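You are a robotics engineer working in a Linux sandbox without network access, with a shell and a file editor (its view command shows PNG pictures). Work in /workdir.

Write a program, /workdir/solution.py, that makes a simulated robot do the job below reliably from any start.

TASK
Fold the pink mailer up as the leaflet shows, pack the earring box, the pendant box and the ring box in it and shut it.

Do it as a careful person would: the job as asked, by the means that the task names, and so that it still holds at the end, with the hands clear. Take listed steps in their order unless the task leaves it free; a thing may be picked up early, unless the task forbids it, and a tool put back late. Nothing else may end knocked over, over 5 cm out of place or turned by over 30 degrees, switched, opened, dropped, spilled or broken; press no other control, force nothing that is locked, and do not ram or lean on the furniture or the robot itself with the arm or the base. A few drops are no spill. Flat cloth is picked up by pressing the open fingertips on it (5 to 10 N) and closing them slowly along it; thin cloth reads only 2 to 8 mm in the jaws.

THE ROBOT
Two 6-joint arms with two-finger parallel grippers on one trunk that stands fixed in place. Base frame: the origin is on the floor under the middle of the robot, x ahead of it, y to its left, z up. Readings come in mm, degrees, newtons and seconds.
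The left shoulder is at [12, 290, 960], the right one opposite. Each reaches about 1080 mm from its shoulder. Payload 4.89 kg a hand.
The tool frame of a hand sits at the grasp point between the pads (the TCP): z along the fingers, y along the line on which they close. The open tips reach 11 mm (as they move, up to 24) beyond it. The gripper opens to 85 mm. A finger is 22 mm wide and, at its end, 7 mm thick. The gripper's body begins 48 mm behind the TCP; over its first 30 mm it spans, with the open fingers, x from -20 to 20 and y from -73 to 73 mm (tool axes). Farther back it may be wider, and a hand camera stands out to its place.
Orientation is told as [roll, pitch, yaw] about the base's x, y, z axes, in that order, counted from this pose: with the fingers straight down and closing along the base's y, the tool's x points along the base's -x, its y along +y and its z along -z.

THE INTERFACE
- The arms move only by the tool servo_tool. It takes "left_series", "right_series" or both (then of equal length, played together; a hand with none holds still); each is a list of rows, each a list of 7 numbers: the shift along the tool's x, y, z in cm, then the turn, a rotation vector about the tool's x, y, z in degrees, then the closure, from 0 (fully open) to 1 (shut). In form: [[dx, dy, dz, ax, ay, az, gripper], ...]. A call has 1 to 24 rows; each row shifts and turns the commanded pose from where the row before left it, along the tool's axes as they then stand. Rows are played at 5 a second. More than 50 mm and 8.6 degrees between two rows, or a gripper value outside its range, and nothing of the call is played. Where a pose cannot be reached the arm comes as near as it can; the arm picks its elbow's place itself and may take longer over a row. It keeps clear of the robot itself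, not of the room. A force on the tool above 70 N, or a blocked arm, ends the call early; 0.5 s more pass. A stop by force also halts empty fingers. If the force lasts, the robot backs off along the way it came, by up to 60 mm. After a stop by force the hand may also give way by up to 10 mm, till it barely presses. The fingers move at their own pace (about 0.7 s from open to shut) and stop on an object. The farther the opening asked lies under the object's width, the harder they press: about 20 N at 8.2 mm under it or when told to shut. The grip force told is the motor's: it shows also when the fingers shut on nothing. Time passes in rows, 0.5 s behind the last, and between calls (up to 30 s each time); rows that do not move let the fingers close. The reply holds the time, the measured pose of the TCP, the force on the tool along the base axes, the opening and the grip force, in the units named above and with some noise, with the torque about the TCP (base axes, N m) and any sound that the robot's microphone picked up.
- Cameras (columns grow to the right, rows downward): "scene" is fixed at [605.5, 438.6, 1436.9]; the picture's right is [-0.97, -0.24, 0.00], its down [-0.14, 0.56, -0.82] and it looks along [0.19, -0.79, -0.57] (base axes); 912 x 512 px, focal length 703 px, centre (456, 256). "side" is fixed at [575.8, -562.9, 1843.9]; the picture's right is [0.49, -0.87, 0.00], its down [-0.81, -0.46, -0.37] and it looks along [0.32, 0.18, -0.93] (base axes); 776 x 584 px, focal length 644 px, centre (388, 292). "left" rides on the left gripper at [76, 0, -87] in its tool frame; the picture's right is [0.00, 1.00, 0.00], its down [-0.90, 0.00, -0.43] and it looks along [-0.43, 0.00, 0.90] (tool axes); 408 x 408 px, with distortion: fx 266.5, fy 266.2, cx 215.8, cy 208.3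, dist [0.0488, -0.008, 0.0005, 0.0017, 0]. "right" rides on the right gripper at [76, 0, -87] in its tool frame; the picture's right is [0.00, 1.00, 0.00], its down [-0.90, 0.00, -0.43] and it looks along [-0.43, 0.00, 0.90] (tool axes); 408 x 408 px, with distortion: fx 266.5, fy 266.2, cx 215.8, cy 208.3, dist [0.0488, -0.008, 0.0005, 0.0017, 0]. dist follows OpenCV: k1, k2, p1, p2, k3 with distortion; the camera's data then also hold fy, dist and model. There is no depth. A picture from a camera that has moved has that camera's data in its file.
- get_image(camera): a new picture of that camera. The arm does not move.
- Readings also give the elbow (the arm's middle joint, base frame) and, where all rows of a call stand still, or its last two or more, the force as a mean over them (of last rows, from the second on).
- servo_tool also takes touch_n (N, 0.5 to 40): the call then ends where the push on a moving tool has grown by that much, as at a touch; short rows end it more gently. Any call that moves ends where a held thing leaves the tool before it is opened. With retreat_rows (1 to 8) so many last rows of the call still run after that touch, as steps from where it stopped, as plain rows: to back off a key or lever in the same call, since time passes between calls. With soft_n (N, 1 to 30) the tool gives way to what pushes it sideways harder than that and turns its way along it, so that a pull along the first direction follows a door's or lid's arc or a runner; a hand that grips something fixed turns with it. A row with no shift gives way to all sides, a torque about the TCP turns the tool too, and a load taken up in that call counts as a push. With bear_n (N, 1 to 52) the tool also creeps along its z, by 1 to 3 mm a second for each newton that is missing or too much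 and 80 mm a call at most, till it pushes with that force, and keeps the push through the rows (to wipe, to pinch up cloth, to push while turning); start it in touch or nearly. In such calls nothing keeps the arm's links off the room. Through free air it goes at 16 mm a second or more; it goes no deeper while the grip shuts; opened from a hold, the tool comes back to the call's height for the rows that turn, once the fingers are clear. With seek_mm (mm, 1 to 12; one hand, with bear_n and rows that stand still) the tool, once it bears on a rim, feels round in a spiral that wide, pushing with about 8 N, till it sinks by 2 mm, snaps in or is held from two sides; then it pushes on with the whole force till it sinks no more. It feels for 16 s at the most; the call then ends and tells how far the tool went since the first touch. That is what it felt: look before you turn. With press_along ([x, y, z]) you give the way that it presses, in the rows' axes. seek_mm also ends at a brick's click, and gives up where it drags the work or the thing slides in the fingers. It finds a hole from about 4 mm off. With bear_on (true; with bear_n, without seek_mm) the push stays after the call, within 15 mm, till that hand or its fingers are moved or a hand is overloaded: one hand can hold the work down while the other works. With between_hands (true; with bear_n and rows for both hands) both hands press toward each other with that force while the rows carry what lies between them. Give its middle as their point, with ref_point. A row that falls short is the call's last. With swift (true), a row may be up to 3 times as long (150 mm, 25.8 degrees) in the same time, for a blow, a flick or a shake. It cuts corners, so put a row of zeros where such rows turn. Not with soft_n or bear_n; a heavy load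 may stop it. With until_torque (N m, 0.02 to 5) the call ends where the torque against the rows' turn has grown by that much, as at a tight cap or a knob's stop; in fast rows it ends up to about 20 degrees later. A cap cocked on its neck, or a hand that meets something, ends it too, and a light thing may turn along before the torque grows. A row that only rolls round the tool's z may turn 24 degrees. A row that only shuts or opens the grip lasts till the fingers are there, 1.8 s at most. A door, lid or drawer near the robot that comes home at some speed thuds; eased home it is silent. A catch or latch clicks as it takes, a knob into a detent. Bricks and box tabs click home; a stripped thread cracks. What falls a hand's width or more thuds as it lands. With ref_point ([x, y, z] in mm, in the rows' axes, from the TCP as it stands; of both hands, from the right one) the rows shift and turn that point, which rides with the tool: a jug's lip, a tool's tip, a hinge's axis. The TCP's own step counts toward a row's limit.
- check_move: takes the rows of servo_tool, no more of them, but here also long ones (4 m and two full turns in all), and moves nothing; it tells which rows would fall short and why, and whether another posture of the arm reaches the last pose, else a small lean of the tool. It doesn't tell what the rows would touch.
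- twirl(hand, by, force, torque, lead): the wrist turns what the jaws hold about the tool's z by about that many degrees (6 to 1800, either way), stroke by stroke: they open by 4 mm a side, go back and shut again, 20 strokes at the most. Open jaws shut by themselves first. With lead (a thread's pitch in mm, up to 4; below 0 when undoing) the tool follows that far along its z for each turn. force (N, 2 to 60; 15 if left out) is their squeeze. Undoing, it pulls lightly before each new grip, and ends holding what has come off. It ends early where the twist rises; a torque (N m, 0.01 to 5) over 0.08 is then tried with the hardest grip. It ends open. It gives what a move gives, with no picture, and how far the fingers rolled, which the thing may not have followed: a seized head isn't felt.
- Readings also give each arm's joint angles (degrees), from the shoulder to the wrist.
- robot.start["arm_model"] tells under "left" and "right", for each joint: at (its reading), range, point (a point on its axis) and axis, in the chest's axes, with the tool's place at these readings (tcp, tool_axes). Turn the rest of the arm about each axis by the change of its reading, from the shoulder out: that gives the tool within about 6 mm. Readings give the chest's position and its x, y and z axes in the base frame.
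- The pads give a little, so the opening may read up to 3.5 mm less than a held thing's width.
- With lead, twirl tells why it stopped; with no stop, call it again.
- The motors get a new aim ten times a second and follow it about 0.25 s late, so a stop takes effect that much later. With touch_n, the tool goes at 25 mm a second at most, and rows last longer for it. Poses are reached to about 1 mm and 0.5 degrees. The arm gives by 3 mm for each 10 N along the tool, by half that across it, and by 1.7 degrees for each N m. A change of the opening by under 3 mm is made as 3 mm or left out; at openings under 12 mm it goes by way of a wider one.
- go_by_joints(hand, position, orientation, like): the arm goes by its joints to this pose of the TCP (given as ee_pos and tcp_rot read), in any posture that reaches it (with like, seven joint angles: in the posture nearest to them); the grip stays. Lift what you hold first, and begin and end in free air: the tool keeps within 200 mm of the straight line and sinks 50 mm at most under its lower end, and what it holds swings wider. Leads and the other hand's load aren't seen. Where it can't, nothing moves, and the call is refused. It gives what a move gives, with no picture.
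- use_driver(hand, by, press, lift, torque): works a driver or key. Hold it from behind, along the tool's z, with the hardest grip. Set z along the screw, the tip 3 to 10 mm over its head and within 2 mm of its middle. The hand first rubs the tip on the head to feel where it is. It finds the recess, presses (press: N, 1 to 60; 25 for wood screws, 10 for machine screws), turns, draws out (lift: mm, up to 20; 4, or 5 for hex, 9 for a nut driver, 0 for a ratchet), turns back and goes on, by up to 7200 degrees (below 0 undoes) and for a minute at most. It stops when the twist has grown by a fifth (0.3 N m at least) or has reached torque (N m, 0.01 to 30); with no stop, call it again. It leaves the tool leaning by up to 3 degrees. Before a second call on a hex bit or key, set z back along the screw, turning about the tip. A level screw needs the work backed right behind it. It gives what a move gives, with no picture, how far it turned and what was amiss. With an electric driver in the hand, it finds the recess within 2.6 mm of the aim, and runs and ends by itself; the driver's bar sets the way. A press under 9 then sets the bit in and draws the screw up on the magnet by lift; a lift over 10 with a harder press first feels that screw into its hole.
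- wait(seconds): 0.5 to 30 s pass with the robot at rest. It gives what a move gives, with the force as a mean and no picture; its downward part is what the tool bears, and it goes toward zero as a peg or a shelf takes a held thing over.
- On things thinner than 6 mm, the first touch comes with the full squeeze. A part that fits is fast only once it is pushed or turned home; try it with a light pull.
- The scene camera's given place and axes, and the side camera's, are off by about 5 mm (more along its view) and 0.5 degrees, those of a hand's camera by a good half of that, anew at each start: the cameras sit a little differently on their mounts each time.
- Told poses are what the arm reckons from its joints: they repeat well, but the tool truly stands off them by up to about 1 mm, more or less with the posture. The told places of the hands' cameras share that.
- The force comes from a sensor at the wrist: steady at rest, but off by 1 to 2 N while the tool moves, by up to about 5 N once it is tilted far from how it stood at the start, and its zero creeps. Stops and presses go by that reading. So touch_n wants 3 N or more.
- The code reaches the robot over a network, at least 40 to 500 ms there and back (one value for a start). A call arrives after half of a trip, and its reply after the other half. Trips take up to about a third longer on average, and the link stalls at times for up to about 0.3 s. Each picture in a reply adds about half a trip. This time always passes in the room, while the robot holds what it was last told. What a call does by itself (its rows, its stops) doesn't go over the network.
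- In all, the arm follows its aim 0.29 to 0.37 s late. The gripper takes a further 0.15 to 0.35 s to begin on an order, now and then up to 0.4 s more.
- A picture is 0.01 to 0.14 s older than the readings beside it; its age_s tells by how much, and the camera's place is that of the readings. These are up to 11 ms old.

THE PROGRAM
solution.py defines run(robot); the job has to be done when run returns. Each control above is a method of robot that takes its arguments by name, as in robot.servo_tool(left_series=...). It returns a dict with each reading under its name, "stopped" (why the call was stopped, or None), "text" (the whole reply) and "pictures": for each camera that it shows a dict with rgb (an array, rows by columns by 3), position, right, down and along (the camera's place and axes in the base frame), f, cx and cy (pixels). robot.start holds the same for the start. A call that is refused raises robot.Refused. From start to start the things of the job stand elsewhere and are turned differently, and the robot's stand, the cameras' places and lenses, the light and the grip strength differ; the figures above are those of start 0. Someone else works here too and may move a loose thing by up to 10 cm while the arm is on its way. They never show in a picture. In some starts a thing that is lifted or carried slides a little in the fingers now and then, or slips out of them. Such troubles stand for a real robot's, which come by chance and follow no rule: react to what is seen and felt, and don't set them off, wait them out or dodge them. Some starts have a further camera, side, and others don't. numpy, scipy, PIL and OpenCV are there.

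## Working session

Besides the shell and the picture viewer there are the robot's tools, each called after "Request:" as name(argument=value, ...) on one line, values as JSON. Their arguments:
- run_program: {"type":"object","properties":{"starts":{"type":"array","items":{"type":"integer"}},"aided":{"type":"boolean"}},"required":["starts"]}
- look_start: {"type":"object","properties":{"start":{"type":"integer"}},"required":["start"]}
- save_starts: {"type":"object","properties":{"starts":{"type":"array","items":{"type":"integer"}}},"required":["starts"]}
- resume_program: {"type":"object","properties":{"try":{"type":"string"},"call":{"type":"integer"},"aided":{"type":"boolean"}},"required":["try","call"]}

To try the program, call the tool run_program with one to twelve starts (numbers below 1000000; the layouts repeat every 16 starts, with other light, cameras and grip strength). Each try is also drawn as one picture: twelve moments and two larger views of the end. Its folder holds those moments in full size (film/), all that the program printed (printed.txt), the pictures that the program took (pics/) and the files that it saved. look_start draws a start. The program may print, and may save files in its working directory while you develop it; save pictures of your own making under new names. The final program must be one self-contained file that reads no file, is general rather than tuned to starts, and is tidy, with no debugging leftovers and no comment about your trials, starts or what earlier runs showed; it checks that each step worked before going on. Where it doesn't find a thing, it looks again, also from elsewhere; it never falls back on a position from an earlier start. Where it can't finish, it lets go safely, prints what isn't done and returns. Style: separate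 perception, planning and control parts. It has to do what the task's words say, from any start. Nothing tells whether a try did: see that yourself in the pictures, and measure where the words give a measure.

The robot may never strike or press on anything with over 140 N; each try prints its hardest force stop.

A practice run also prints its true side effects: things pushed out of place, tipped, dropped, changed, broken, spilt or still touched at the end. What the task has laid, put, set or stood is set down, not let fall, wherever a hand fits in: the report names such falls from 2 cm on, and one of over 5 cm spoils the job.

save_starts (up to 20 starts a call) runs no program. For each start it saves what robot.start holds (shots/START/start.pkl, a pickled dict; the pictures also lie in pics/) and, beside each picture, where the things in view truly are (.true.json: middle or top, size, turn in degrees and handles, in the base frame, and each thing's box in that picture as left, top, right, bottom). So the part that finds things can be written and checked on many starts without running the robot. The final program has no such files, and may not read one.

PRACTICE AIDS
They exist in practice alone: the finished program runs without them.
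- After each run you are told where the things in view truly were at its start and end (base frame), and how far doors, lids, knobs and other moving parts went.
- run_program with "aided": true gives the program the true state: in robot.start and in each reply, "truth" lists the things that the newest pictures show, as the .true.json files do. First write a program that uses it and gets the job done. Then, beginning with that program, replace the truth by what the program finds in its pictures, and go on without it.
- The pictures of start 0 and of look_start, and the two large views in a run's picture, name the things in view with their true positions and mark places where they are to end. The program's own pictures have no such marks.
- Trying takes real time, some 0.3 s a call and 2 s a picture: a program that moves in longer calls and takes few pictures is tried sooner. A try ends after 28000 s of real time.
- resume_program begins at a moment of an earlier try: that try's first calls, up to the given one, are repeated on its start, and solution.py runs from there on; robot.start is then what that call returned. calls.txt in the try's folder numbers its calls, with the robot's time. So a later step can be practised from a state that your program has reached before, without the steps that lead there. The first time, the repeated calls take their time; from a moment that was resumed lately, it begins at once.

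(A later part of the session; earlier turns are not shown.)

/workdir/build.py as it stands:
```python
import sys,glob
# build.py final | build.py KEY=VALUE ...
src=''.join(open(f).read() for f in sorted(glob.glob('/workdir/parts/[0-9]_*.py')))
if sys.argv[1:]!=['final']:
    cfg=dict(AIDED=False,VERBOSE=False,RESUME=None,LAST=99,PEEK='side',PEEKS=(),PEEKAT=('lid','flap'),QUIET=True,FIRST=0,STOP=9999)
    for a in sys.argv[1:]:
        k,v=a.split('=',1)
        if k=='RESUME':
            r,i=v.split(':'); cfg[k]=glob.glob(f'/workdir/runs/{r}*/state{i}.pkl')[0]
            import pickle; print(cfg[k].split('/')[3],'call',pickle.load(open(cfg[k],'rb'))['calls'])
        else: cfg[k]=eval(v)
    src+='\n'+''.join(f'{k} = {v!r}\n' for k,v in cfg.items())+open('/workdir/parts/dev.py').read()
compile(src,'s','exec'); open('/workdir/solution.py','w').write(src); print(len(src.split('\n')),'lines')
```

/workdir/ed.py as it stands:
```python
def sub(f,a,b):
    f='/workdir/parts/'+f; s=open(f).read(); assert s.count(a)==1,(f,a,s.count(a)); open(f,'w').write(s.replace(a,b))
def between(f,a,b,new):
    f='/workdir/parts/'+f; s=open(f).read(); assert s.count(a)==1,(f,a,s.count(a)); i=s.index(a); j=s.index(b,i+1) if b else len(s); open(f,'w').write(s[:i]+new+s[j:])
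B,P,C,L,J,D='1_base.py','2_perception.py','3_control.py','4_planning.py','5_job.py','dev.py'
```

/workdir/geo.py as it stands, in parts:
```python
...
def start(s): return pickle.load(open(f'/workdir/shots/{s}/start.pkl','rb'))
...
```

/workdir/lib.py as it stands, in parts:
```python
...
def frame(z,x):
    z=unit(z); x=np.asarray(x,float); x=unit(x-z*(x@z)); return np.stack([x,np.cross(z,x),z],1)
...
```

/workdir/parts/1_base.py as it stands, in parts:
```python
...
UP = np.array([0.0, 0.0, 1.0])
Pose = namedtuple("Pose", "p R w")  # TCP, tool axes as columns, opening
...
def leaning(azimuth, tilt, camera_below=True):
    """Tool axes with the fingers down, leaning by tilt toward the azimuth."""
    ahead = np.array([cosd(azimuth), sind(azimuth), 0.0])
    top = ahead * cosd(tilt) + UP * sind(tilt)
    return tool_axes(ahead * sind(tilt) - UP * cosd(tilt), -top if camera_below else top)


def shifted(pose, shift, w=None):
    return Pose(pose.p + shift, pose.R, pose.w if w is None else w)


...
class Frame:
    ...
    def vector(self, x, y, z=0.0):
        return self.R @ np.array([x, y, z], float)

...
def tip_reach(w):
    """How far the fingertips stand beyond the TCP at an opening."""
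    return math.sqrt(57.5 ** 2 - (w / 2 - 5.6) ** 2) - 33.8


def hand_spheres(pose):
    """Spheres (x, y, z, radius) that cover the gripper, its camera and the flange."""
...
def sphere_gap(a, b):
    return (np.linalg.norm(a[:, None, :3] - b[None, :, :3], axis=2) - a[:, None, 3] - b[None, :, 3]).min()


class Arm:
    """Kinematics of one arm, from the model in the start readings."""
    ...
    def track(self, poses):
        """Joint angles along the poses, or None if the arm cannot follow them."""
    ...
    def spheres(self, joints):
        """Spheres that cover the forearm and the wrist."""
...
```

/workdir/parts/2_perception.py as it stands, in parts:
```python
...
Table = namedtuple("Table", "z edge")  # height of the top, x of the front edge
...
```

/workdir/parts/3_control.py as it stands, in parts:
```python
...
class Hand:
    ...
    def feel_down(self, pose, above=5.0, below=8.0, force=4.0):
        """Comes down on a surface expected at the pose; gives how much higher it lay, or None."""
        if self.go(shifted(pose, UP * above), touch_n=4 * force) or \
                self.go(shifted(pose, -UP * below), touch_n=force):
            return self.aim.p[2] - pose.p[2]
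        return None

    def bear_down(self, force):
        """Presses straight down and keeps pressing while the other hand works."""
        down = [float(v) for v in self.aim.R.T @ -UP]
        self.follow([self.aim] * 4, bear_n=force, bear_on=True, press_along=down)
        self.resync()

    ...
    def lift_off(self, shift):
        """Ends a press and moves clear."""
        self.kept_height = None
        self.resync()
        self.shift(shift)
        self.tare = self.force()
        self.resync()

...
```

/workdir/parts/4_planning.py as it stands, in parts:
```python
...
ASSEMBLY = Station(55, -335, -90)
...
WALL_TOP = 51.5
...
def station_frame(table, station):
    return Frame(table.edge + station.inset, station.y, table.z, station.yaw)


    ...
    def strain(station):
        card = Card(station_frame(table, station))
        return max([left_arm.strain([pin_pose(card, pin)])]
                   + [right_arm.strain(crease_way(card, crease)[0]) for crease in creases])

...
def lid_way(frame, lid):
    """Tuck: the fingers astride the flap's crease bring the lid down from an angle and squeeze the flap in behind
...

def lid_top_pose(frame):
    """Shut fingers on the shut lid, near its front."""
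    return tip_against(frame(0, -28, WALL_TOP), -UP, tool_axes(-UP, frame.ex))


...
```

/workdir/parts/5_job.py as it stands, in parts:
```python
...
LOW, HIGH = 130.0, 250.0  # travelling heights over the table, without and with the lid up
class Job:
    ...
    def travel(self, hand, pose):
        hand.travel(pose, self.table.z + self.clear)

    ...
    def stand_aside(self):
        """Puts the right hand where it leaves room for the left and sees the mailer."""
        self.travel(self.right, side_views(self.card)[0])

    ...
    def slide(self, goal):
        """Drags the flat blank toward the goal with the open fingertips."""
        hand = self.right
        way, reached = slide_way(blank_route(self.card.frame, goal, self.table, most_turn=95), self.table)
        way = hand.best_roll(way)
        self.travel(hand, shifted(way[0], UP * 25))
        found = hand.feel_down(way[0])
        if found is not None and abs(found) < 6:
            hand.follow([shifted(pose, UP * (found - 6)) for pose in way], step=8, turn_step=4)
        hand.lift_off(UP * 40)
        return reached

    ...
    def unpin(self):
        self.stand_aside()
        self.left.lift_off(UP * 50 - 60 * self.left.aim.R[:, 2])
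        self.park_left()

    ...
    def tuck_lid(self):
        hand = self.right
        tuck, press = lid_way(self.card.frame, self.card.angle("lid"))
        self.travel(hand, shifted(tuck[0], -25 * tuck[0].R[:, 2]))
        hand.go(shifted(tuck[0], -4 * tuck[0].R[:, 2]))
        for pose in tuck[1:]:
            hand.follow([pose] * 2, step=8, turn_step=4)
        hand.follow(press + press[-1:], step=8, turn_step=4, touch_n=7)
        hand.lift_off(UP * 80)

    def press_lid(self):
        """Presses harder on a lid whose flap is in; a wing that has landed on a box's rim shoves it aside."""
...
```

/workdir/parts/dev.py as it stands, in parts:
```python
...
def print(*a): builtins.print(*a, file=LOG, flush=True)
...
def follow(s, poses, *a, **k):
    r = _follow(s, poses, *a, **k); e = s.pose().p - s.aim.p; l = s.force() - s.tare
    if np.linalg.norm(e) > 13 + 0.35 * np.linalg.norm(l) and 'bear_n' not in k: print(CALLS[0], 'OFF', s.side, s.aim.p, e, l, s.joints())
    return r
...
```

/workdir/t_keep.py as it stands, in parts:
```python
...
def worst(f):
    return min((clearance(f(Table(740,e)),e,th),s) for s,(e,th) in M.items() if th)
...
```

Request:
run_program(starts=[32,33,34,36,37,40,42,45,47], aided=true)

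```text
start 32: the program ran to its end; ended at 1887 s after 922 calls; force stops 0; side effects: none; picture: runs/077_start32/film.png
truly, at the start (base frame, mm): pink mailer middle [824.0, -364.0, 741.0], turned -86.0 degrees; earring box middle [960.0, -184.0, 750.0], turned 140.0 degrees; pink mailer inside top [828.0, -364.0, 743.0], turned -86.0 degrees; pendant box middle [887.0, -96.0, 749.0], turned 177.0 degrees; ring box middle [795.0, -104.0, 752.0], turned 12.0 degrees; pink mailer front wall middle [751.0, -370.0, 741.0], turned to 0.0 degrees (shut 90.0, open 0.0); pink mailer right front ear middle [760.0, -470.0, 741.0], turned to -0.0 degrees (shut 90.0, open 0.0); polish jar middle [755.0, 15.0, 760.0], turned -90.0 degrees; pink mailer left front ear middle [744.0, -269.0, 741.0], turned to -0.0 degrees (shut 90.0, open 0.0); cleaner bottle middle [755.0, -42.0, 773.0], turned -90.0 degrees; wax stick middle [813.0, 15.0, 763.0], turned -90.0 degrees; pink mailer right outer wall middle [832.0, -472.0, 741.0], turned to -0.0 degrees (shut 90.0, open 0.0); pink mailer right wall top middle [834.0, -499.0, 741.0], turned to -0.0 degrees (shut 90.0, open 0.0); pink mailer left outer wall middle [815.0, -257.0, 741.0], turned to -0.0 degrees (shut 90.0, open 0.0); pink mailer right inner wall middle [836.0, -525.0, 741.0], turned to 0.0 degrees (shut 90.0, open 0.0); ear back tin middle [817.0, -42.0, 760.0], turned -90.0 degrees
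truly, at the end (base frame, mm): pink mailer middle [728.0, -299.0, 741.0], turned -92.0 degrees; earring box middle [740.0, -337.0, 753.0], turned -180.0 degrees; pink mailer inside top [732.0, -299.0, 743.0], turned -92.0 degrees; pendant box middle [743.0, -252.0, 752.0], turned 89.0 degrees; ring box middle [746.0, -291.0, 755.0], turned 0.0 degrees; pink mailer tuck flap middle [716.0, -299.0, 878.0], turned to 54.0 degrees (shut 90.0, open 0.0); pink mailer left lid wing middle [743.0, -229.0, 825.0], turned to 93.6 degrees (shut 90.0, open 0.0); pink mailer lid middle [756.0, -300.0, 832.0], turned to 26.6 degrees (shut 90.0, open 0.0); pink mailer left wall top middle [730.0, -219.0, 790.0], turned to 86.1 degrees (shut 90.0, open 0.0); pink mailer left front ear middle [702.0, -218.0, 764.0], turned to 89.4 degrees (shut 90.0, open 0.0); pink mailer left inner wall middle [730.0, -223.0, 767.0], turned to 93.0 degrees (shut 90.0, open 0.0); pink mailer left outer wall middle [730.0, -216.0, 766.0], turned to 89.4 degrees (shut 90.0, open 0.0); pink mailer left back ear middle [758.0, -220.0, 764.0], turned to 89.4 degrees (shut 90.0, open 0.0); pink mailer right lid wing middle [739.0, -370.0, 825.0], turned to 95.3 degrees (shut 90.0, open 0.0); pink mailer front wall middle [679.0, -298.0, 765.0], turned to 89.3 degrees (shut 90.0, open 0.0); cleaner bottle middle [755.0, -42.0, 773.0], turned -90.0 degrees
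truly, parts that move: pink mailer front wall turns from 90 (shut) to 0 (open) degrees: 0 at the start, 0 to 89.9 on the way, 89.3 at the end; pink mailer right front ear turns from 90 (shut) to 0 (open) degrees: -0 at the start, -0 to 169.8 on the way, 89.4 at the end; pink mailer left front ear turns from 90 (shut) to 0 (open) degrees: -0 at the start, -0.1 to 168.7 on the way, 89.4 at the end; pink mailer right outer wall turns from 90 (shut) to 0 (open) degrees: -0 at the start, -0 to 90.5 on the way, 89.4 at the end; pink mailer right wall top turns from 90 (shut) to 0 (open) degrees: -0 at the start, -0 to 99 on the way, 90.6 at the end; pink mailer left outer wall turns from 90 (shut) to 0 (open) degrees: -0 at the start, -0.1 to 90.5 on the way, 89.4 at the end; pink mailer right inner wall turns from 90 (shut) to 0 (open) degrees: 0 at the start, 0 to 109.9 on the way, 88.5 at the end; pink mailer left wall top turns from 90 (shut) to 0 (open) degrees: -0 at the start, -0.1 to 99 on the way, 86.1 at the end
590 TROUBLE the boxes could not be set in a row
919 TROUBLE the earring box is not to be seen
GAVE UP

start 33: the program ran to its end; ended at 1147 s after 538 calls; force stops 0; side effects: none; picture: runs/077_start33/film.png
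truly, at the start (base frame, mm): pink mailer middle [758.0, -342.0, 741.0], turned -85.0 degrees; earring box middle [636.0, -87.0, 750.0], turned 158.0 degrees; pink mailer inside top [762.0, -341.0, 743.0], turned -85.0 degrees; pendant box middle [651.0, -187.0, 749.0], turned 51.0 degrees; ring box middle [899.0, -168.0, 752.0], turned 45.0 degrees; pink mailer right front ear middle [695.0, -448.0, 741.0], turned to -0.0 degrees (shut 90.0, open 0.0); cleaner bottle middle [705.0, -42.0, 773.0], turned -90.0 degrees; polish jar middle [705.0, 15.0, 760.0], turned -90.0 degrees; pink mailer right inner wall middle [771.0, -503.0, 741.0], turned to 0.0 degrees (shut 90.0, open 0.0); pink mailer right wall top middle [769.0, -476.0, 741.0], turned to -0.0 degrees (shut 90.0, open 0.0); pink mailer front wall middle [686.0, -348.0, 741.0], turned to 0.0 degrees (shut 90.0, open 0.0); wax stick middle [763.0, 15.0, 763.0], turned -90.0 degrees; pink mailer right outer wall middle [767.0, -449.0, 741.0], turned to -0.0 degrees (shut 90.0, open 0.0); ear back tin middle [767.0, -42.0, 760.0], turned -90.0 degrees; dusting brush middle [815.0, 15.0, 772.0], turned -90.0 degrees; pink mailer right back ear middle [837.0, -437.0, 741.0], turned to 0.0 degrees (shut 90.0, open 0.0)
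truly, at the end (base frame, mm): pink mailer middle [654.0, -325.0, 741.0], turned -94.0 degrees; earring box middle [655.0, -366.0, 753.0], turned 175.0 degrees; pink mailer inside top [658.0, -326.0, 743.0], turned -94.0 degrees; pendant box middle [660.0, -278.0, 752.0], turned 86.0 degrees; ring box middle [657.0, -320.0, 755.0], turned 85.0 degrees; pink mailer right wall top middle [648.0, -405.0, 789.0], turned to 91.0 degrees (shut 90.0, open 0.0); pink mailer right lid wing middle [650.0, -395.0, 772.0], turned to 95.6 degrees (shut 90.0, open 0.0); pink mailer right front ear middle [620.0, -403.0, 764.0], turned to 89.4 degrees (shut 90.0, open 0.0); pink mailer right outer wall middle [648.0, -409.0, 766.0], turned to 89.4 degrees (shut 90.0, open 0.0); pink mailer right inner wall middle [649.0, -401.0, 766.0], turned to 88.1 degrees (shut 90.0, open 0.0); pink mailer right back ear middle [676.0, -407.0, 764.0], turned to 89.4 degrees (shut 90.0, open 0.0); pink mailer lid middle [655.0, -325.0, 789.0], turned to 90.5 degrees (shut 90.0, open 0.0); pink mailer tuck flap middle [608.0, -322.0, 767.0], turned to 88.9 degrees (shut 90.0, open 0.0); pink mailer front wall middle [605.0, -322.0, 765.0], turned to 89.7 degrees (shut 90.0, open 0.0); pink mailer back wall middle [703.0, -329.0, 766.0], turned to 90.6 degrees (shut 90.0, open 0.0); pink mailer left wall top middle [660.0, -245.0, 790.0], turned to 85.8 degrees (shut 90.0, open 0.0)
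truly, parts that move: pink mailer right front ear turns from 90 (shut) to 0 (open) degrees: -0 at the start, -0 to 169.7 on the way, 89.4 at the end; pink mailer right inner wall turns from 90 (shut) to 0 (open) degrees: 0 at the start, 0 to 108.8 on the way, 88.1 at the end; pink mailer right wall top turns from 90 (shut) to 0 (open) degrees: -0 at the start, -0 to 99.1 on the way, 91 at the end; pink mailer front wall turns from 90 (shut) to 0 (open) degrees: 0 at the start, 0 to 89.8 on the way, 89.7 at the end; pink mailer right outer wall turns from 90 (shut) to 0 (open) degrees: -0 at the start, -0 to 90.5 on the way, 89.4 at the end; pink mailer right back ear turns from 90 (shut) to 0 (open) degrees: 0 at the start, 0 to 169.1 on the way, 89.4 at the end; pink mailer back wall turns from 90 (shut) to 0 (open) degrees: -0 at the start, -0.1 to 91.6 on the way, 90.6 at the end; pink mailer left front ear turns from 90 (shut) to 0 (open) degrees: -0 at the start, -0.1 to 168.4 on the way, 89.4 at the end

start 34: the program ran to its end; ended at 1255 s after 549 calls; force stops 0; side effects: none; picture: runs/077_start34/film.png
truly, at the start (base frame, mm): pink mailer middle [711.0, -406.0, 741.0], turned -86.0 degrees; earring box middle [715.0, -109.0, 750.0], turned 173.0 degrees; pink mailer inside top [715.0, -406.0, 743.0], turned -86.0 degrees; pendant box middle [783.0, -200.0, 749.0], turned -167.0 degrees; ring box middle [917.0, -98.0, 752.0], turned 54.0 degrees; pink mailer front wall middle [638.0, -412.0, 741.0], turned to 0.0 degrees (shut 90.0, open 0.0); polish jar middle [705.0, 15.0, 760.0], turned -90.0 degrees; pink mailer right front ear middle [647.0, -512.0, 741.0], turned to -0.0 degrees (shut 90.0, open 0.0); cleaner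 bottle middle [705.0, -42.0, 773.0], turned -90.0 degrees; pink mailer left front ear middle [632.0, -311.0, 741.0], turned to -0.0 degrees (shut 90.0, open 0.0); wax stick middle [763.0, 15.0, 763.0], turned -90.0 degrees; ear back tin middle [767.0, -42.0, 760.0], turned -90.0 degrees; dusting brush middle [815.0, 15.0, 772.0], turned -90.0 degrees; pink mailer right outer wall middle [719.0, -513.0, 741.0], turned to -0.0 degrees (shut 90.0, open 0.0); pink mailer right wall top middle [721.0, -541.0, 741.0], turned to -0.0 degrees (shut 90.0, open 0.0); pink mailer left outer wall middle [702.0, -299.0, 741.0], turned to -0.0 degrees (shut 90.0, open 0.0)
truly, at the end (base frame, mm): pink mailer middle [657.0, -336.0, 741.0], turned -91.0 degrees; earring box middle [657.0, -377.0, 753.0], turned 178.0 degrees; pink mailer inside top [661.0, -336.0, 743.0], turned -91.0 degrees; pendant box middle [662.0, -292.0, 752.0], turned -91.0 degrees; ring box middle [658.0, -331.0, 755.0], turned 89.0 degrees; pink mailer right wall top middle [655.0, -417.0, 789.0], turned to 91.5 degrees (shut 90.0, open 0.0); pink mailer right lid wing middle [657.0, -407.0, 771.0], turned to 95.3 degrees (shut 90.0, open 0.0); pink mailer right front ear middle [627.0, -416.0, 764.0], turned to 89.4 degrees (shut 90.0, open 0.0); pink mailer right outer wall middle [655.0, -420.0, 766.0], turned to 89.4 degrees (shut 90.0, open 0.0); pink mailer right inner wall middle [655.0, -413.0, 766.0], turned to 87.7 degrees (shut 90.0, open 0.0); pink mailer right back ear middle [683.0, -417.0, 764.0], turned to 89.4 degrees (shut 90.0, open 0.0); pink mailer lid middle [658.0, -336.0, 788.0], turned to 91.2 degrees (shut 90.0, open 0.0); pink mailer tuck flap middle [611.0, -336.0, 767.0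], turned to 88.1 degrees (shut 90.0, open 0.0); pink mailer front wall middle [608.0, -335.0, 765.0], turned to 89.6 degrees (shut 90.0, open 0.0); pink mailer back wall middle [706.0, -337.0, 766.0], turned to 90.1 degrees (shut 90.0, open 0.0); pink mailer left wall top middle [659.0, -256.0, 790.0], turned to 87.6 degrees (shut 90.0, open 0.0)
truly, parts that move: pink mailer front wall turns from 90 (shut) to 0 (open) degrees: 0 at the start, 0 to 89.9 on the way, 89.6 at the end; pink mailer right front ear turns from 90 (shut) to 0 (open) degrees: -0 at the start, -0 to 170.1 on the way, 89.4 at the end; pink mailer left front ear turns from 90 (shut) to 0 (open) degrees: -0 at the start, -0 to 169.3 on the way, 89.4 at the end; pink mailer right outer wall turns from 90 (shut) to 0 (open) degrees: -0 at the start, -0.1 to 90.5 on the way, 89.4 at the end; pink mailer right wall top turns from 90 (shut) to 0 (open) degrees: -0 at the start, -0 to 99 on the way, 91.5 at the end; pink mailer left outer wall turns from 90 (shut) to 0 (open) degrees: -0 at the start, -0.2 to 90.4 on the way, 89.4 at the end; pink mailer right inner wall turns from 90 (shut) to 0 (open) degrees: 0 at the start, 0 to 101.5 on the way, 87.7 at the end; pink mailer right back ear turns from 90 (shut) to 0 (open) degrees: 0 at the start, 0 to 168.5 on the way, 89.4 at the end
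524 TROUBLE the lid does not stay shut

start 36: the program ran to its end; ended at 1003 s after 465 calls; force stops 0; side effects: none; picture: runs/077_start36/film.png
truly, at the start (base frame, mm): pink mailer middle [773.0, -451.0, 741.0], turned -76.0 degrees; earring box middle [722.0, -195.0, 750.0], turned 131.0 degrees; pink mailer inside top [776.0, -450.0, 743.0], turned -76.0 degrees; pendant box middle [881.0, -188.0, 749.0], turned 50.0 degrees; ring box middle [887.0, -279.0, 752.0], turned -158.0 degrees; polish jar middle [705.0, -35.0, 760.0], turned -90.0 degrees; cleaner bottle middle [705.0, -92.0, 773.0], turned -90.0 degrees; wax stick middle [763.0, -35.0, 763.0], turned -90.0 degrees; pink mailer right front ear middle [728.0, -566.0, 741.0], turned to -0.0 degrees (shut 90.0, open 0.0); pink mailer front wall middle [702.0, -469.0, 741.0], turned to 0.0 degrees (shut 90.0, open 0.0); ear back tin middle [767.0, -92.0, 760.0], turned -90.0 degrees; dusting brush middle [815.0, -35.0, 772.0], turned -90.0 degrees; pink mailer left front ear middle [678.0, -371.0, 741.0], turned to -0.0 degrees (shut 90.0, open 0.0); pink mailer right outer wall middle [799.0, -555.0, 741.0], turned to -0.0 degrees (shut 90.0, open 0.0); yellow cloth middle [831.0, 128.0, 756.0], its own corners [[731.0, 159.0, 752.0], [751.0, 90.0, 752.0], [916.0, 114.0, 741.0], [904.0, 210.0, 741.0]], 29% lying open; pink mailer right wall top middle [806.0, -582.0, 741.0], turned to -0.0 degrees (shut 90.0, open 0.0)
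truly, at the end (base frame, mm): pink mailer middle [656.0, -334.0, 741.0], turned -91.0 degrees; earring box middle [656.0, -375.0, 753.0], turned 89.0 degrees; pink mailer inside top [660.0, -334.0, 743.0], turned -91.0 degrees; pendant box middle [657.0, -286.0, 752.0], turned 89.0 degrees; ring box middle [659.0, -327.0, 755.0], turned 179.0 degrees; pink mailer right wall top middle [655.0, -414.0, 789.0], turned to 92.6 degrees (shut 90.0, open 0.0); pink mailer right front ear middle [626.0, -413.0, 764.0], turned to 89.4 degrees (shut 90.0, open 0.0); pink mailer right lid wing middle [655.0, -405.0, 770.0], turned to 94.2 degrees (shut 90.0, open 0.0); pink mailer right outer wall middle [655.0, -417.0, 766.0], turned to 89.4 degrees (shut 90.0, open 0.0); pink mailer right inner wall middle [655.0, -410.0, 766.0], turned to 86.5 degrees (shut 90.0, open 0.0); pink mailer right back ear middle [682.0, -414.0, 764.0], turned to 89.4 degrees (shut 90.0, open 0.0); pink mailer lid middle [657.0, -334.0, 787.0], turned to 91.5 degrees (shut 90.0, open 0.0); pink mailer front wall middle [607.0, -333.0, 765.0], turned to 89.2 degrees (shut 90.0, open 0.0); pink mailer tuck flap middle [610.0, -333.0, 764.0], turned to 87.9 degrees (shut 90.0, open 0.0); pink mailer back wall middle [704.0, -335.0, 766.0], turned to 91.3 degrees (shut 90.0, open 0.0); pink mailer left wall top middle [657.0, -254.0, 790.0], turned to 89.7 degrees (shut 90.0, open 0.0)
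truly, parts that move: pink mailer right front ear turns from 90 (shut) to 0 (open) degrees: -0 at the start, -0 to 171.3 on the way, 89.4 at the end; pink mailer front wall turns from 90 (shut) to 0 (open) degrees: 0 at the start, 0 to 90.2 on the way, 89.2 at the end; pink mailer left front ear turns from 90 (shut) to 0 (open) degrees: -0 at the start, -0 to 169.4 on the way, 89.4 at the end; pink mailer right outer wall turns from 90 (shut) to 0 (open) degrees: -0 at the start, -0.1 to 90.5 on the way, 89.4 at the end; pink mailer right wall top turns from 90 (shut) to 0 (open) degrees: -0 at the start, -0 to 99 on the way, 92.6 at the end; pink mailer right inner wall turns from 90 (shut) to 0 (open) degrees: 0 at the start, 0 to 109.4 on the way, 86.5 at the end; pink mailer left outer wall turns from 90 (shut) to 0 (open) degrees: -0 at the start, -0 to 90.5 on the way, 89.4 at the end; pink mailer right back ear turns from 90 (shut) to 0 (open) degrees: 0 at the start, 0 to 171.1 on the way, 89.4 at the end

start 37: the program ran to its end; ended at 1369 s after 609 calls; force stops 0; side effects: none; picture: runs/077_start37/film.png
truly, at the start (base frame, mm): pink mailer middle [727.0, -462.0, 741.0], turned -44.0 degrees; earring box middle [926.0, -197.0, 750.0], turned 85.0 degrees; pink mailer inside top [729.0, -459.0, 743.0], turned -44.0 degrees; pendant box middle [826.0, -88.0, 749.0], turned -93.0 degrees; ring box middle [796.0, -208.0, 752.0], turned -172.0 degrees; polish jar middle [705.0, 15.0, 760.0], turned -90.0 degrees; cleaner bottle middle [705.0, -42.0, 773.0], turned -90.0 degrees; wax stick middle [763.0, 15.0, 763.0], turned -90.0 degrees; ear back tin middle [767.0, -42.0, 760.0], turned -90.0 degrees; dusting brush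 middle [815.0, 15.0, 772.0], turned -90.0 degrees; yellow cloth middle [831.0, 178.0, 756.0], its own corners [[731.0, 209.0, 752.0], [751.0, 140.0, 752.0], [916.0, 164.0, 741.0], [904.0, 260.0, 741.0]], 29% lying open; buffing block middle [843.0, -42.0, 758.0], turned -90.0 degrees; pink mailer left front ear middle [604.0, -443.0, 741.0], turned to -0.0 degrees (shut 90.0, open 0.0); pink mailer front wall middle [676.0, -514.0, 741.0], turned to 0.0 degrees (shut 90.0, open 0.0); pink mailer left outer wall middle [650.0, -387.0, 741.0], turned to -0.0 degrees (shut 90.0, open 0.0); pink mailer left wall top middle [630.0, -368.0, 741.0], turned to -0.0 degrees (shut 90.0, open 0.0)
truly, at the end (base frame, mm): pink mailer middle [658.0, -341.0, 741.0], turned -89.0 degrees; earring box middle [660.0, -381.0, 753.0], turned 90.0 degrees; pink mailer inside top [662.0, -341.0, 743.0], turned -89.0 degrees; pendant box middle [659.0, -292.0, 752.0], turned -89.0 degrees; ring box middle [661.0, -334.0, 755.0], turned -180.0 degrees; pink mailer right wall top middle [659.0, -421.0, 790.0], turned to 90.1 degrees (shut 90.0, open 0.0); pink mailer right lid wing middle [658.0, -411.0, 782.0], turned to 95.4 degrees (shut 90.0, open 0.0); pink mailer right front ear middle [631.0, -421.0, 764.0], turned to 89.4 degrees (shut 90.0, open 0.0); pink mailer right outer wall middle [659.0, -424.0, 766.0], turned to 89.4 degrees (shut 90.0, open 0.0); pink mailer right inner wall middle [659.0, -417.0, 766.0], turned to 89.1 degrees (shut 90.0, open 0.0); pink mailer lid middle [661.0, -341.0, 799.0], turned to 79.3 degrees (shut 90.0, open 0.0); pink mailer tuck flap middle [613.0, -341.0, 787.0], turned to 97.3 degrees (shut 90.0, open 0.0); pink mailer right back ear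 middle [687.0, -420.0, 764.0], turned to 89.4 degrees (shut 90.0, open 0.0); pink mailer front wall middle [609.0, -341.0, 765.0], turned to 89.6 degrees (shut 90.0, open 0.0); pink mailer back wall middle [707.0, -340.0, 766.0], turned to 89.5 degrees (shut 90.0, open 0.0); pink mailer left lid wing middle [656.0, -274.0, 783.0], turned to 107.1 degrees (shut 90.0, open 0.0)
truly, parts that move: pink mailer left front ear turns from 90 (shut) to 0 (open) degrees: -0 at the start, -0 to 168.9 on the way, 89.4 at the end; pink mailer front wall turns from 90 (shut) to 0 (open) degrees: 0 at the start, -0.1 to 89.7 on the way, 89.6 at the end; pink mailer left outer wall turns from 90 (shut) to 0 (open) degrees: -0 at the start, -0.1 to 90.5 on the way, 89.4 at the end; pink mailer left wall top turns from 90 (shut) to 0 (open) degrees: -0 at the start, -0 to 98.7 on the way, 87.3 at the end; pink mailer left inner wall turns from 90 (shut) to 0 (open) degrees: 0 at the start, 0 to 109.1 on the way, 91.8 at the end; pink mailer right front ear turns from 90 (shut) to 0 (open) degrees: -0 at the start, -0 to 169 on the way, 89.4 at the end; pink mailer left back ear turns from 90 (shut) to 0 (open) degrees: 0 at the start, 0 to 168.8 on the way, 89.4 at the end; pink mailer right outer wall turns from 90 (shut) to 0 (open) degrees: -0 at the start, -0.1 to 90.5 on the way, 89.4 at the end
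560 TROUBLE the lid does not stay shut

start 40: the program ran to its end; ended at 1373 s after 718 calls; force stops 0; side effects: none; picture: runs/077_start40/film.png
truly, at the start (base frame, mm): pink mailer middle [792.0, -363.0, 741.0], turned -82.0 degrees; earring box middle [796.0, -102.0, 750.0], turned -94.0 degrees; pink mailer inside top [796.0, -363.0, 743.0], turned -82.0 degrees; pendant box middle [707.0, -109.0, 749.0], turned 142.0 degrees; ring box middle [884.0, -113.0, 752.0], turned -23.0 degrees; pink mailer front wall middle [720.0, -373.0, 741.0], turned to 0.0 degrees (shut 90.0, open 0.0); cleaner bottle middle [705.0, -42.0, 773.0], turned -90.0 degrees; polish jar middle [705.0, 15.0, 760.0], turned -90.0 degrees; pink mailer left front ear middle [707.0, -273.0, 741.0], turned to -0.0 degrees (shut 90.0, open 0.0); pink mailer right front ear middle [735.0, -473.0, 741.0], turned to -0.0 degrees (shut 90.0, open 0.0); wax stick middle [763.0, 15.0, 763.0], turned -90.0 degrees; ear back tin middle [767.0, -42.0, 760.0], turned -90.0 degrees; pink mailer left outer wall middle [777.0, -257.0, 741.0], turned to -0.0 degrees (shut 90.0, open 0.0); dusting brush middle [815.0, 15.0, 772.0], turned -90.0 degrees; pink mailer right outer wall middle [807.0, -470.0, 741.0], turned to -0.0 degrees (shut 90.0, open 0.0); pink mailer left wall top middle [773.0, -230.0, 741.0], turned to -0.0 degrees (shut 90.0, open 0.0)
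truly, at the end (base frame, mm): pink mailer middle [685.0, -311.0, 741.0], turned -86.0 degrees; earring box middle [686.0, -354.0, 753.0], turned -86.0 degrees; pink mailer inside top [689.0, -311.0, 743.0], turned -86.0 degrees; pendant box middle [684.0, -270.0, 752.0], turned 94.0 degrees; ring box middle [687.0, -309.0, 755.0], turned 4.0 degrees; pink mailer tuck flap middle [721.0, -309.0, 897.0], turned to 52.6 degrees (shut 90.0, open 0.0); pink mailer lid middle [735.0, -307.0, 837.0], turned to -1.2 degrees (shut 90.0, open 0.0); pink mailer left lid wing middle [713.0, -236.0, 838.0], turned to 88.4 degrees (shut 90.0, open 0.0); pink mailer right lid wing middle [723.0, -379.0, 838.0], turned to 94.8 degrees (shut 90.0, open 0.0); pink mailer left wall top middle [679.0, -231.0, 790.0], turned to 89.4 degrees (shut 90.0, open 0.0); pink mailer front wall middle [636.0, -315.0, 765.0], turned to 89.9 degrees (shut 90.0, open 0.0); pink mailer right wall top middle [691.0, -391.0, 789.0], turned to 92.9 degrees (shut 90.0, open 0.0); pink mailer left front ear middle [651.0, -233.0, 764.0], turned to 89.4 degrees (shut 90.0, open 0.0); pink mailer right front ear middle [663.0, -393.0, 764.0], turned to 89.4 degrees (shut 90.0, open 0.0); pink mailer left inner wall middle [680.0, -235.0, 766.0], turned to 89.7 degrees (shut 90.0, open 0.0); pink mailer right inner wall middle [691.0, -387.0, 766.0], turned to 86.3 degrees (shut 90.0, open 0.0)
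truly, parts that move: pink mailer front wall turns from 90 (shut) to 0 (open) degrees: 0 at the start, -0.2 to 90.1 on the way, 89.9 at the end; pink mailer left front ear turns from 90 (shut) to 0 (open) degrees: -0 at the start, -0 to 168.4 on the way, 89.4 at the end; pink mailer right front ear turns from 90 (shut) to 0 (open) degrees: -0 at the start, -0 to 171.3 on the way, 89.4 at the end; pink mailer left outer wall turns from 90 (shut) to 0 (open) degrees: -0 at the start, -0.2 to 90.5 on the way, 89.4 at the end; pink mailer right outer wall turns from 90 (shut) to 0 (open) degrees: -0 at the start, -0.1 to 90.5 on the way, 89.4 at the end; pink mailer left wall top turns from 90 (shut) to 0 (open) degrees: -0 at the start, -1.2 to 99.3 on the way, 89.4 at the end; pink mailer right wall top turns from 90 (shut) to 0 (open) degrees: -0 at the start, -0.1 to 99 on the way, 92.9 at the end; pink mailer right inner wall turns from 90 (shut) to 0 (open) degrees: 0 at the start, 0 to 101.2 on the way, 86.3 at the end
478 TROUBLE the earring box could not be put aside
715 TROUBLE the boxes could not be set in a row
GAVE UP

start 42: the program ran to its end; ended at 1449 s after 663 calls; force stops 0; side effects: none; picture: runs/077_start42/film.png
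truly, at the start (base frame, mm): pink mailer middle [824.0, -372.0, 741.0], turned -81.0 degrees; earring box middle [682.0, -153.0, 750.0], turned -24.0 degrees; pink mailer inside top [828.0, -371.0, 743.0], turned -81.0 degrees; pendant box middle [790.0, -98.0, 749.0], turned 107.0 degrees; ring box middle [917.0, -176.0, 752.0], turned -19.0 degrees; pink mailer front wall middle [752.0, -383.0, 741.0], turned to 0.0 degrees (shut 90.0, open 0.0); pink mailer right front ear middle [770.0, -483.0, 741.0], turned to -0.0 degrees (shut 90.0, open 0.0); pink mailer left front ear middle [737.0, -284.0, 741.0], turned to -0.0 degrees (shut 90.0, open 0.0); pink mailer right outer wall middle [841.0, -478.0, 741.0], turned to -0.0 degrees (shut 90.0, open 0.0); pink mailer right wall top middle [846.0, -505.0, 741.0], turned to -0.0 degrees (shut 90.0, open 0.0); polish jar middle [705.0, 15.0, 760.0], turned -90.0 degrees; cleaner bottle middle [705.0, -42.0, 773.0], turned -90.0 degrees; pink mailer right inner wall middle [850.0, -531.0, 741.0], turned to 0.0 degrees (shut 90.0, open 0.0); pink mailer left outer wall middle [807.0, -265.0, 741.0], turned to -0.0 degrees (shut 90.0, open 0.0); pink mailer left wall top middle [803.0, -238.0, 741.0], turned to -0.0 degrees (shut 90.0, open 0.0); wax stick middle [763.0, 15.0, 763.0], turned -90.0 degrees
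truly, at the end (base frame, mm): pink mailer middle [783.0, -353.0, 741.0], turned -99.0 degrees; earring box middle [774.0, -394.0, 753.0], turned -7.0 degrees; pink mailer inside top [787.0, -353.0, 743.0], turned -99.0 degrees; pendant box middle [804.0, -301.0, 752.0], turned 81.0 degrees; ring box middle [786.0, -345.0, 755.0], turned -10.0 degrees; pink mailer right lid wing middle [773.0, -422.0, 811.0], turned to 96.4 degrees (shut 90.0, open 0.0); pink mailer tuck flap middle [744.0, -347.0, 847.0], turned to 65.7 degrees (shut 90.0, open 0.0); pink mailer right wall top middle [770.0, -432.0, 789.0], turned to 91.0 degrees (shut 90.0, open 0.0); pink mailer lid middle [796.0, -355.0, 822.0], turned to 45.1 degrees (shut 90.0, open 0.0); pink mailer right outer wall middle [770.0, -435.0, 766.0], turned to 89.4 degrees (shut 90.0, open 0.0); pink mailer right front ear middle [743.0, -428.0, 764.0], turned to 89.4 degrees (shut 90.0, open 0.0); pink mailer right inner wall middle [771.0, -428.0, 766.0], turned to 88.2 degrees (shut 90.0, open 0.0); pink mailer right back ear middle [798.0, -436.0, 764.0], turned to 89.4 degrees (shut 90.0, open 0.0); pink mailer front wall middle [734.0, -345.0, 765.0], turned to 90.1 degrees (shut 90.0, open 0.0); pink mailer back wall middle [830.0, -360.0, 766.0], turned to 91.2 degrees (shut 90.0, open 0.0); pink mailer left lid wing middle [795.0, -283.0, 811.0], turned to 94.5 degrees (shut 90.0, open 0.0)
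truly, parts that move: pink mailer front wall turns from 90 (shut) to 0 (open) degrees: 0 at the start, 0 to 91.6 on the way, 90.1 at the end; pink mailer right front ear turns from 90 (shut) to 0 (open) degrees: -0 at the start, -0 to 169.9 on the way, 89.4 at the end; pink mailer left front ear turns from 90 (shut) to 0 (open) degrees: -0 at the start, -0 to 169.6 on the way, 89.4 at the end; pink mailer right outer wall turns from 90 (shut) to 0 (open) degrees: -0 at the start, -0 to 90.5 on the way, 89.4 at the end; pink mailer right wall top turns from 90 (shut) to 0 (open) degrees: -0 at the start, -0 to 99 on the way, 91 at the end; pink mailer right inner wall turns from 90 (shut) to 0 (open) degrees: 0 at the start, 0 to 108.9 on the way, 88.2 at the end; pink mailer left outer wall turns from 90 (shut) to 0 (open) degrees: -0 at the start, -0.1 to 90.4 on the way, 89.4 at the end; pink mailer left wall top turns from 90 (shut) to 0 (open) degrees: -0 at the start, -0 to 99.3 on the way, 86.7 at the end
549 TROUBLE the lid does not stay shut
662 TROUBLE the lid does not stay shut
GAVE UP

start 45: the program ran to its end; ended at 1215 s after 567 calls; force stops 0; side effects: none; picture: runs/077_start45/film.png
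truly, at the start (base frame, mm): pink mailer middle [819.0, -430.0, 741.0], turned 169.0 degrees; earring box middle [720.0, -255.0, 750.0], turned -18.0 degrees; pink mailer inside top [818.0, -434.0, 743.0], turned 169.0 degrees; pendant box middle [832.0, -173.0, 749.0], turned 124.0 degrees; ring box middle [869.0, -259.0, 752.0], turned 164.0 degrees; polish jar middle [705.0, -35.0, 760.0], turned -90.0 degrees; cleaner bottle middle [705.0, -92.0, 773.0], turned -90.0 degrees; wax stick middle [763.0, -35.0, 763.0], turned -90.0 degrees; ear back tin middle [767.0, -92.0, 760.0], turned -90.0 degrees; pink mailer right inner wall middle [660.0, -400.0, 741.0], turned to 0.0 degrees (shut 90.0, open 0.0); dusting brush middle [815.0, -35.0, 772.0], turned -90.0 degrees; pink mailer right wall top middle [686.0, -405.0, 741.0], turned to -0.0 degrees (shut 90.0, open 0.0); pink mailer right back ear middle [707.0, -482.0, 741.0], turned to 0.0 degrees (shut 90.0, open 0.0); pink mailer right outer wall middle [713.0, -410.0, 741.0], turned to -0.0 degrees (shut 90.0, open 0.0); pink mailer right lid wing middle [704.0, -557.0, 741.0], turned to 0.0 degrees (shut 90.0, open 0.0); yellow cloth middle [831.0, 128.0, 756.0], its own corners [[731.0, 159.0, 752.0], [751.0, 90.0, 752.0], [916.0, 114.0, 741.0], [904.0, 210.0, 741.0]], 29% lying open
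truly, at the end (base frame, mm): pink mailer middle [659.0, -337.0, 741.0], turned -92.0 degrees; earring box middle [659.0, -378.0, 753.0], turned -2.0 degrees; pink mailer inside top [663.0, -337.0, 743.0], turned -92.0 degrees; pendant box middle [662.0, -290.0, 752.0], turned 89.0 degrees; ring box middle [661.0, -331.0, 755.0], turned 178.0 degrees; pink mailer right wall top middle [656.0, -417.0, 789.0], turned to 92.3 degrees (shut 90.0, open 0.0); pink mailer right lid wing middle [657.0, -408.0, 772.0], turned to 94.3 degrees (shut 90.0, open 0.0); pink mailer right front ear middle [628.0, -416.0, 764.0], turned to 89.4 degrees (shut 90.0, open 0.0); pink mailer right outer wall middle [656.0, -420.0, 766.0], turned to 89.4 degrees (shut 90.0, open 0.0); pink mailer right inner wall middle [656.0, -413.0, 766.0], turned to 86.8 degrees (shut 90.0, open 0.0); pink mailer right back ear middle [684.0, -418.0, 764.0], turned to 89.4 degrees (shut 90.0, open 0.0); pink mailer lid middle [660.0, -337.0, 789.0], turned to 89.9 degrees (shut 90.0, open 0.0); pink mailer tuck flap middle [613.0, -336.0, 768.0], turned to 89.6 degrees (shut 90.0, open 0.0); pink mailer front wall middle [610.0, -335.0, 765.0], turned to 89.6 degrees (shut 90.0, open 0.0); pink mailer back wall middle [707.0, -338.0, 766.0], turned to 90.9 degrees (shut 90.0, open 0.0); pink mailer left wall top middle [661.0, -257.0, 790.0], turned to 86.3 degrees (shut 90.0, open 0.0)
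truly, parts that move: pink mailer right inner wall turns from 90 (shut) to 0 (open) degrees: 0 at the start, 0 to 100.4 on the way, 86.8 at the end; pink mailer right wall top turns from 90 (shut) to 0 (open) degrees: -0 at the start, -0 to 99 on the way, 92.3 at the end; pink mailer right back ear turns from 90 (shut) to 0 (open) degrees: 0 at the start, 0 to 168.2 on the way, 89.4 at the end; pink mailer right outer wall turns from 90 (shut) to 0 (open) degrees: -0 at the start, -0.1 to 90.5 on the way, 89.4 at the end; pink mailer right lid wing turns from 90 (shut) to 0 (open) degrees: 0 at the start, -1 to 168.1 on the way, 94.3 at the end; pink mailer right front ear turns from 90 (shut) to 0 (open) degrees: -0 at the start, -0 to 169.1 on the way, 89.4 at the end; pink mailer back wall turns from 90 (shut) to 0 (open) degrees: -0 at the start, -0.1 to 91.6 on the way, 90.9 at the end; pink mailer tuck flap turns from 90 (shut) to 0 (open) degrees: -0 at the start, -0 to 129.9 on the way, 89.6 at the end

start 47: the program ran to its end; ended at 1064 s after 464 calls; force stops 0; side effects: none; picture: runs/077_start47/film.png
truly, at the start (base frame, mm): pink mailer middle [822.0, -468.0, 741.0], turned -78.0 degrees; earring box middle [765.0, -229.0, 750.0], turned 81.0 degrees; pink mailer inside top [826.0, -468.0, 743.0], turned -78.0 degrees; pendant box middle [652.0, -259.0, 749.0], turned 36.0 degrees; ring box middle [845.0, -223.0, 752.0], turned -31.0 degrees; polish jar middle [705.0, -85.0, 760.0], turned -90.0 degrees; cleaner bottle middle [705.0, -142.0, 773.0], turned -90.0 degrees; wax stick middle [763.0, -85.0, 763.0], turned -90.0 degrees; ear back tin middle [767.0, -142.0, 760.0], turned -90.0 degrees; dusting brush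 middle [815.0, -85.0, 772.0], turned -90.0 degrees; yellow cloth middle [831.0, 78.0, 756.0], its own corners [[731.0, 109.0, 752.0], [751.0, 40.0, 752.0], [916.0, 64.0, 741.0], [904.0, 160.0, 741.0]], 29% lying open; buffing block middle [843.0, -142.0, 758.0], turned -90.0 degrees
truly, at the end (base frame, mm): pink mailer middle [660.0, -343.0, 741.0], turned -92.0 degrees; earring box middle [662.0, -385.0, 753.0], turned 88.0 degrees; pink mailer inside top [664.0, -343.0, 743.0], turned -92.0 degrees; pendant box middle [663.0, -295.0, 752.0], turned 88.0 degrees; ring box middle [660.0, -337.0, 755.0], turned -2.0 degrees; pink mailer right wall top middle [657.0, -423.0, 789.0], turned to 91.3 degrees (shut 90.0, open 0.0); pink mailer right lid wing middle [655.0, -414.0, 783.0], turned to 94.3 degrees (shut 90.0, open 0.0); pink mailer right front ear middle [629.0, -422.0, 764.0], turned to 89.4 degrees (shut 90.0, open 0.0); pink mailer right outer wall middle [657.0, -427.0, 766.0], turned to 89.4 degrees (shut 90.0, open 0.0); pink mailer right inner wall middle [657.0, -420.0, 766.0], turned to 87.8 degrees (shut 90.0, open 0.0); pink mailer lid middle [661.0, -343.0, 800.0], turned to 76.3 degrees (shut 90.0, open 0.0); pink mailer tuck flap middle [615.0, -342.0, 789.0], turned to 100.1 degrees (shut 90.0, open 0.0); pink mailer right back ear middle [685.0, -424.0, 764.0], turned to 89.4 degrees (shut 90.0, open 0.0); pink mailer front wall middle [611.0, -342.0, 765.0], turned to 89.7 degrees (shut 90.0, open 0.0); pink mailer back wall middle [708.0, -345.0, 766.0], turned to 91.3 degrees (shut 90.0, open 0.0); pink mailer left lid wing middle [659.0, -273.0, 783.0], turned to 94.8 degrees (shut 90.0, open 0.0)
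truly, parts that move: pink mailer right front ear turns from 90 (shut) to 0 (open) degrees: -0 at the start, -0 to 171.6 on the way, 89.4 at the end; pink mailer right wall top turns from 90 (shut) to 0 (open) degrees: -0 at the start, -0 to 99.1 on the way, 91.3 at the end; pink mailer right inner wall turns from 90 (shut) to 0 (open) degrees: 0 at the start, 0 to 108.6 on the way, 87.8 at the end; pink mailer right outer wall turns from 90 (shut) to 0 (open) degrees: -0 at the start, -0.1 to 90.5 on the way, 89.4 at the end; pink mailer front wall turns from 90 (shut) to 0 (open) degrees: 0 at the start, 0 to 90.9 on the way, 89.7 at the end; pink mailer right back ear turns from 90 (shut) to 0 (open) degrees: 0 at the start, 0 to 169.9 on the way, 89.4 at the end; pink mailer left front ear turns from 90 (shut) to 0 (open) degrees: -0 at the start, -0 to 167.1 on the way, 89.4 at the end; pink mailer back wall turns from 90 (shut) to 0 (open) degrees: -0 at the start, -0 to 91.6 on the way, 91.3 at the end
```

```bash
cd /workdir; for s in 47 37 42 34; do echo "--- $s"; sed -n '/== 9/,$p' runs/077_start$s/log.txt | sed 's/ t0 err \[[^]]*\] [-0-9.]*//; s/  */ /g; s/\. /  /g; s/\.\]/]/g' | cut -c1-130 | grep -v '^==' | awk 'NR<=2 || /w=|lid=|TROU/' | head -14; done
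```

```text
--- 47
310 card 0.87 [ 658  -340] -91.0 rw=89(89)
330 card 0.84 [ 659  -341] -91.0 rw=94(96)
348 card 0.87 [ 659  -342] -91.0 lw=88(88)
366 card 0.86 [ 660  -343] -91.0 lw=95(94)
446 card 0.87 [ 659  -342] -92.0 lid=-1(-2) | earr [39  3] 0 | pend [-45  1] 0 | ring [-6  -1] 0
464 card 0.92 [ 660  -343] -92.0 flap=100(88) lid=76(114) | earr [42  3] 0 | pend [-48  1] 0 | ring [-6  -0] 0
--- 37
346 card 0.85 [ 659  -342] -90.0 rw=89(89)
366 card 0.84 [ 661  -343] -89.0 rw=95(95)
384 card 0.88 [ 661  -342] -89.0 lw=89(89)
402 card 0.87 [ 661  -342] -89.0 lw=96(96)
404 card 0.93 [ 661  -342] -89.0 liw=92(87) lwt=87(92)
426 card 0.95 [ 662  -342] -89.0 liw=92(87) lwt=87(92) | earr [10  -0] 0
433 card 0.96 [ 662  -342] -89.0 liw=92(87) lwt=87(92) | earr [42  -1] 0
449 card 0.95 [ 662  -342] -89.0 liw=92(87) lwt=87(92) | earr [42  0] 0 | pend [-33  1] -1
456 card 0.94 [ 662  -342] -89.0 liw=92(87) lwt=87(92) | earr [42  0] 0 | pend [-49  1] 0
470 card 0.96 [ 662  -342] -89.0 liw=92(87) lwt=87(92) | earr [42  0] 0 | pend [-49  1] 0 | ring [-6  2] -1
482 card 0.94 [ 662  -340] -89.0 liw=92(87) lwt=87(92) | earr [40  0] 0 | pend [-46  1] 0 | ring [-6  2] -1
486 card 0.88 [ 662  -340] -89.0 lid=-1(-2) | earr [40  0] 0 | pend [-46  1] 0 | ring [-6  2] -1
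504 card 0.93 [ 665  -341] -89.0 flap=101(88) lid=74(75) | earr [43  -1] -1 | pend [-51  -0] 1 | ring [-7  2] -1
512 card 0.93 [ 663  -341] -89.0 flap=100(88) lid=75(75) | earr [43  0] -1 | pend [-51  1] 1 | ring [-7  3] -1
--- 42
298 card 0.87 [ 658  -340] -91.0 rw=89(90)
318 card 0.87 [ 658  -341] -91.0 rw=96(97)
336 card 0.88 [ 659  -341] -92.0 lw=89(89)
354 card 0.87 [ 660  -341] -93.0 lw=95(95)
356 card 0.97 [ 660  -341] -93.0 liw=92(87) lwt=87(92)
374 card 0.97 [ 660  -341] -93.0 liw=92(87) lwt=87(92) | earr [10  3] 1
381 card 0.95 [ 660  -341] -93.0 liw=92(87) lwt=87(92) | earr [42  2] 0
397 card 0.97 [ 661  -341] -93.0 liw=92(87) lwt=87(92) | earr [42  1] -1 | pend [-33  2] 0
404 card 0.96 [ 661  -341] -93.0 liw=92(87) lwt=87(92) | earr [42  1] -1 | pend [-47  3] 0
418 card 0.96 [ 661  -341] -93.0 liw=92(87) lwt=87(92) | earr [42  1] -1 | pend [-47  3] 0 | ring [-5  -1] 2
430 card 0.97 [ 660  -339] -93.0 liw=92(87) lwt=87(92) | earr [38  1] -1 | pend [-45  4] -1 | ring [-6  -1] -1
434 card 0.87 [ 660  -339] -93.0 lid=-1(-2) | earr [38  1] -1 | pend [-45  4] -1 | ring [-6  -1] -1
452 card 0.84 [ 660  -339] -93.0 flap=66(88) lid=42(43) | earr [40  0] -1 | pend [-50  2] 0 | ring [-7  -2] -1
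466 card 0.84 [ 668  -339] -93.0 flap=66(88) lid=44(44) | earr [41  -1] -2 | pend [-52  3] -2 | ring [-7  -1] -1
--- 34
314 card 0.81 [ 656  -338] -90.0 rw=89(87)
334 card 0.82 [ 656  -337] -90.0 rw=96(95)
352 card 0.86 [ 656  -337] -90.0 lw=89(90)
370 card 0.83 [ 657  -337] -91.0 lw=94(95)
372 card 0.94 [ 657  -337] -91.0 liw=92(87) lwt=88(92)
390 card 0.93 [ 657  -337] -91.0 liw=92(87) lwt=88(92) | earr [11  1] 0
397 card 0.93 [ 657  -337] -91.0 liw=92(87) lwt=88(92) | earr [41  1] 0
413 card 0.93 [ 658  -337] -91.0 liw=92(87) lwt=88(92) | earr [41  -0] 0 | pend [-33  0] 0
420 card 0.95 [ 658  -337] -91.0 liw=92(87) lwt=88(92) | earr [41  -0] 0 | pend [-48  1] 0
434 card 0.93 [ 658  -337] -91.0 liw=92(87) lwt=88(92) | earr [41  -0] 0 | pend [-48  1] 0 | ring [-6  -0] 0
446 card 0.94 [ 657  -337] -91.0 liw=92(87) lwt=88(92) | earr [38  1] 0 | pend [-46  1] 0 | ring [-7  -0] 0
450 card 0.86 [ 657  -337] -91.0 lid=-1(-2) | earr [38  1] 0 | pend [-46  1] 0 | ring [-7  -0] 0
468 card 0.93 [ 660  -336] -91.0 flap=101(88) lid=74(75) | earr [41  2] -1 | pend [-49  3] 0 | ring [-7  2] 0
476 card 0.91 [ 659  -336] -91.0 flap=99(88) lid=77(77) | earr [41  2] -1 | pend [-49  3] 0 | ring [-7  2] -1
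```

```bash
cd /workdir; python3 - <<'E'
from ed import *
sub(L,"def lid_top_pose(frame):",'''def steadying_pose(frame):
    """The end of the shut fingers on the left wall's outer top edge, clear of the lid's way."""
    R = leaning(frame.yaw, 38)
    return Pose(frame(-84.5, -10, WALL_TOP - 0.5) + R @ [4, 0, -tip_reach(0)], R, 0.0)


def lid_top_pose(frame):''')
sub(J,'''        hand = self.right
        tuck, press = lid_way''','''        hand, pose = self.right, steadying_pose(self.card.frame)
        self.stand_aside()
        self.left.travel(shifted(pose, self.card.frame.vector(-20, 0, 40)), self.table.z + LOW)
        self.left.feel_down(pose)
        self.left.bear_down(20)
        tuck, press = lid_way''')
sub(J,'''        hand.follow(press + press[-1:], step=8, turn_step=4, touch_n=7)
        hand.lift_off(UP * 80)
''','''        hand.follow(press + press[-1:], step=8, turn_step=4, touch_n=7)
        hand.lift_off(UP * 80)
        self.unpin()
''')
E
cat > t_lid.py <<'E'
from t_keep import *
st=pickle.load(open('shots/0/start.pkl','rb')); RA=Arm(st,'right'); LA=Arm(st,'left')
def full(arm,pose,j): return np.vstack([hand_spheres(pose),arm.spheres(j)])
for e in (596,646):
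    f=station_frame(Table(740,e),ASSEMBLY); t,p=lid_way(f,0); w=t+p; s=steadying_pose(f)
    print(LA.strain([s]),[round(sphere_gap(full(LA,s,LA.track([s])[0]),full(RA,q,j))) for q,j in zip(w,RA.track(w))])
print(worst(lambda t:[steadying_pose(station_frame(t,ASSEMBLY))]))
E
python3 t_lid.py; python3 build.py RESUME=077_start37:12 FIRST=12 "PEEK='right'" "PEEKS=[('Hand','follow')]" "PEEKAT=('lid','flap','boxes')" STOP=545
```

```text
-51.259948838886984 [98, 93, 79, 70, 61, 56, 58, 64, 71, 71, 63, 50, 47, 47, 48]
-41.41160470417055 [98, 93, 79, 70, 61, 56, 58, 64, 71, 71, 63, 50, 47, 47, 48]
((np.float64(36.7), 'cleaner bottle'), 3)
077_start37 call 482
1915 lines
```

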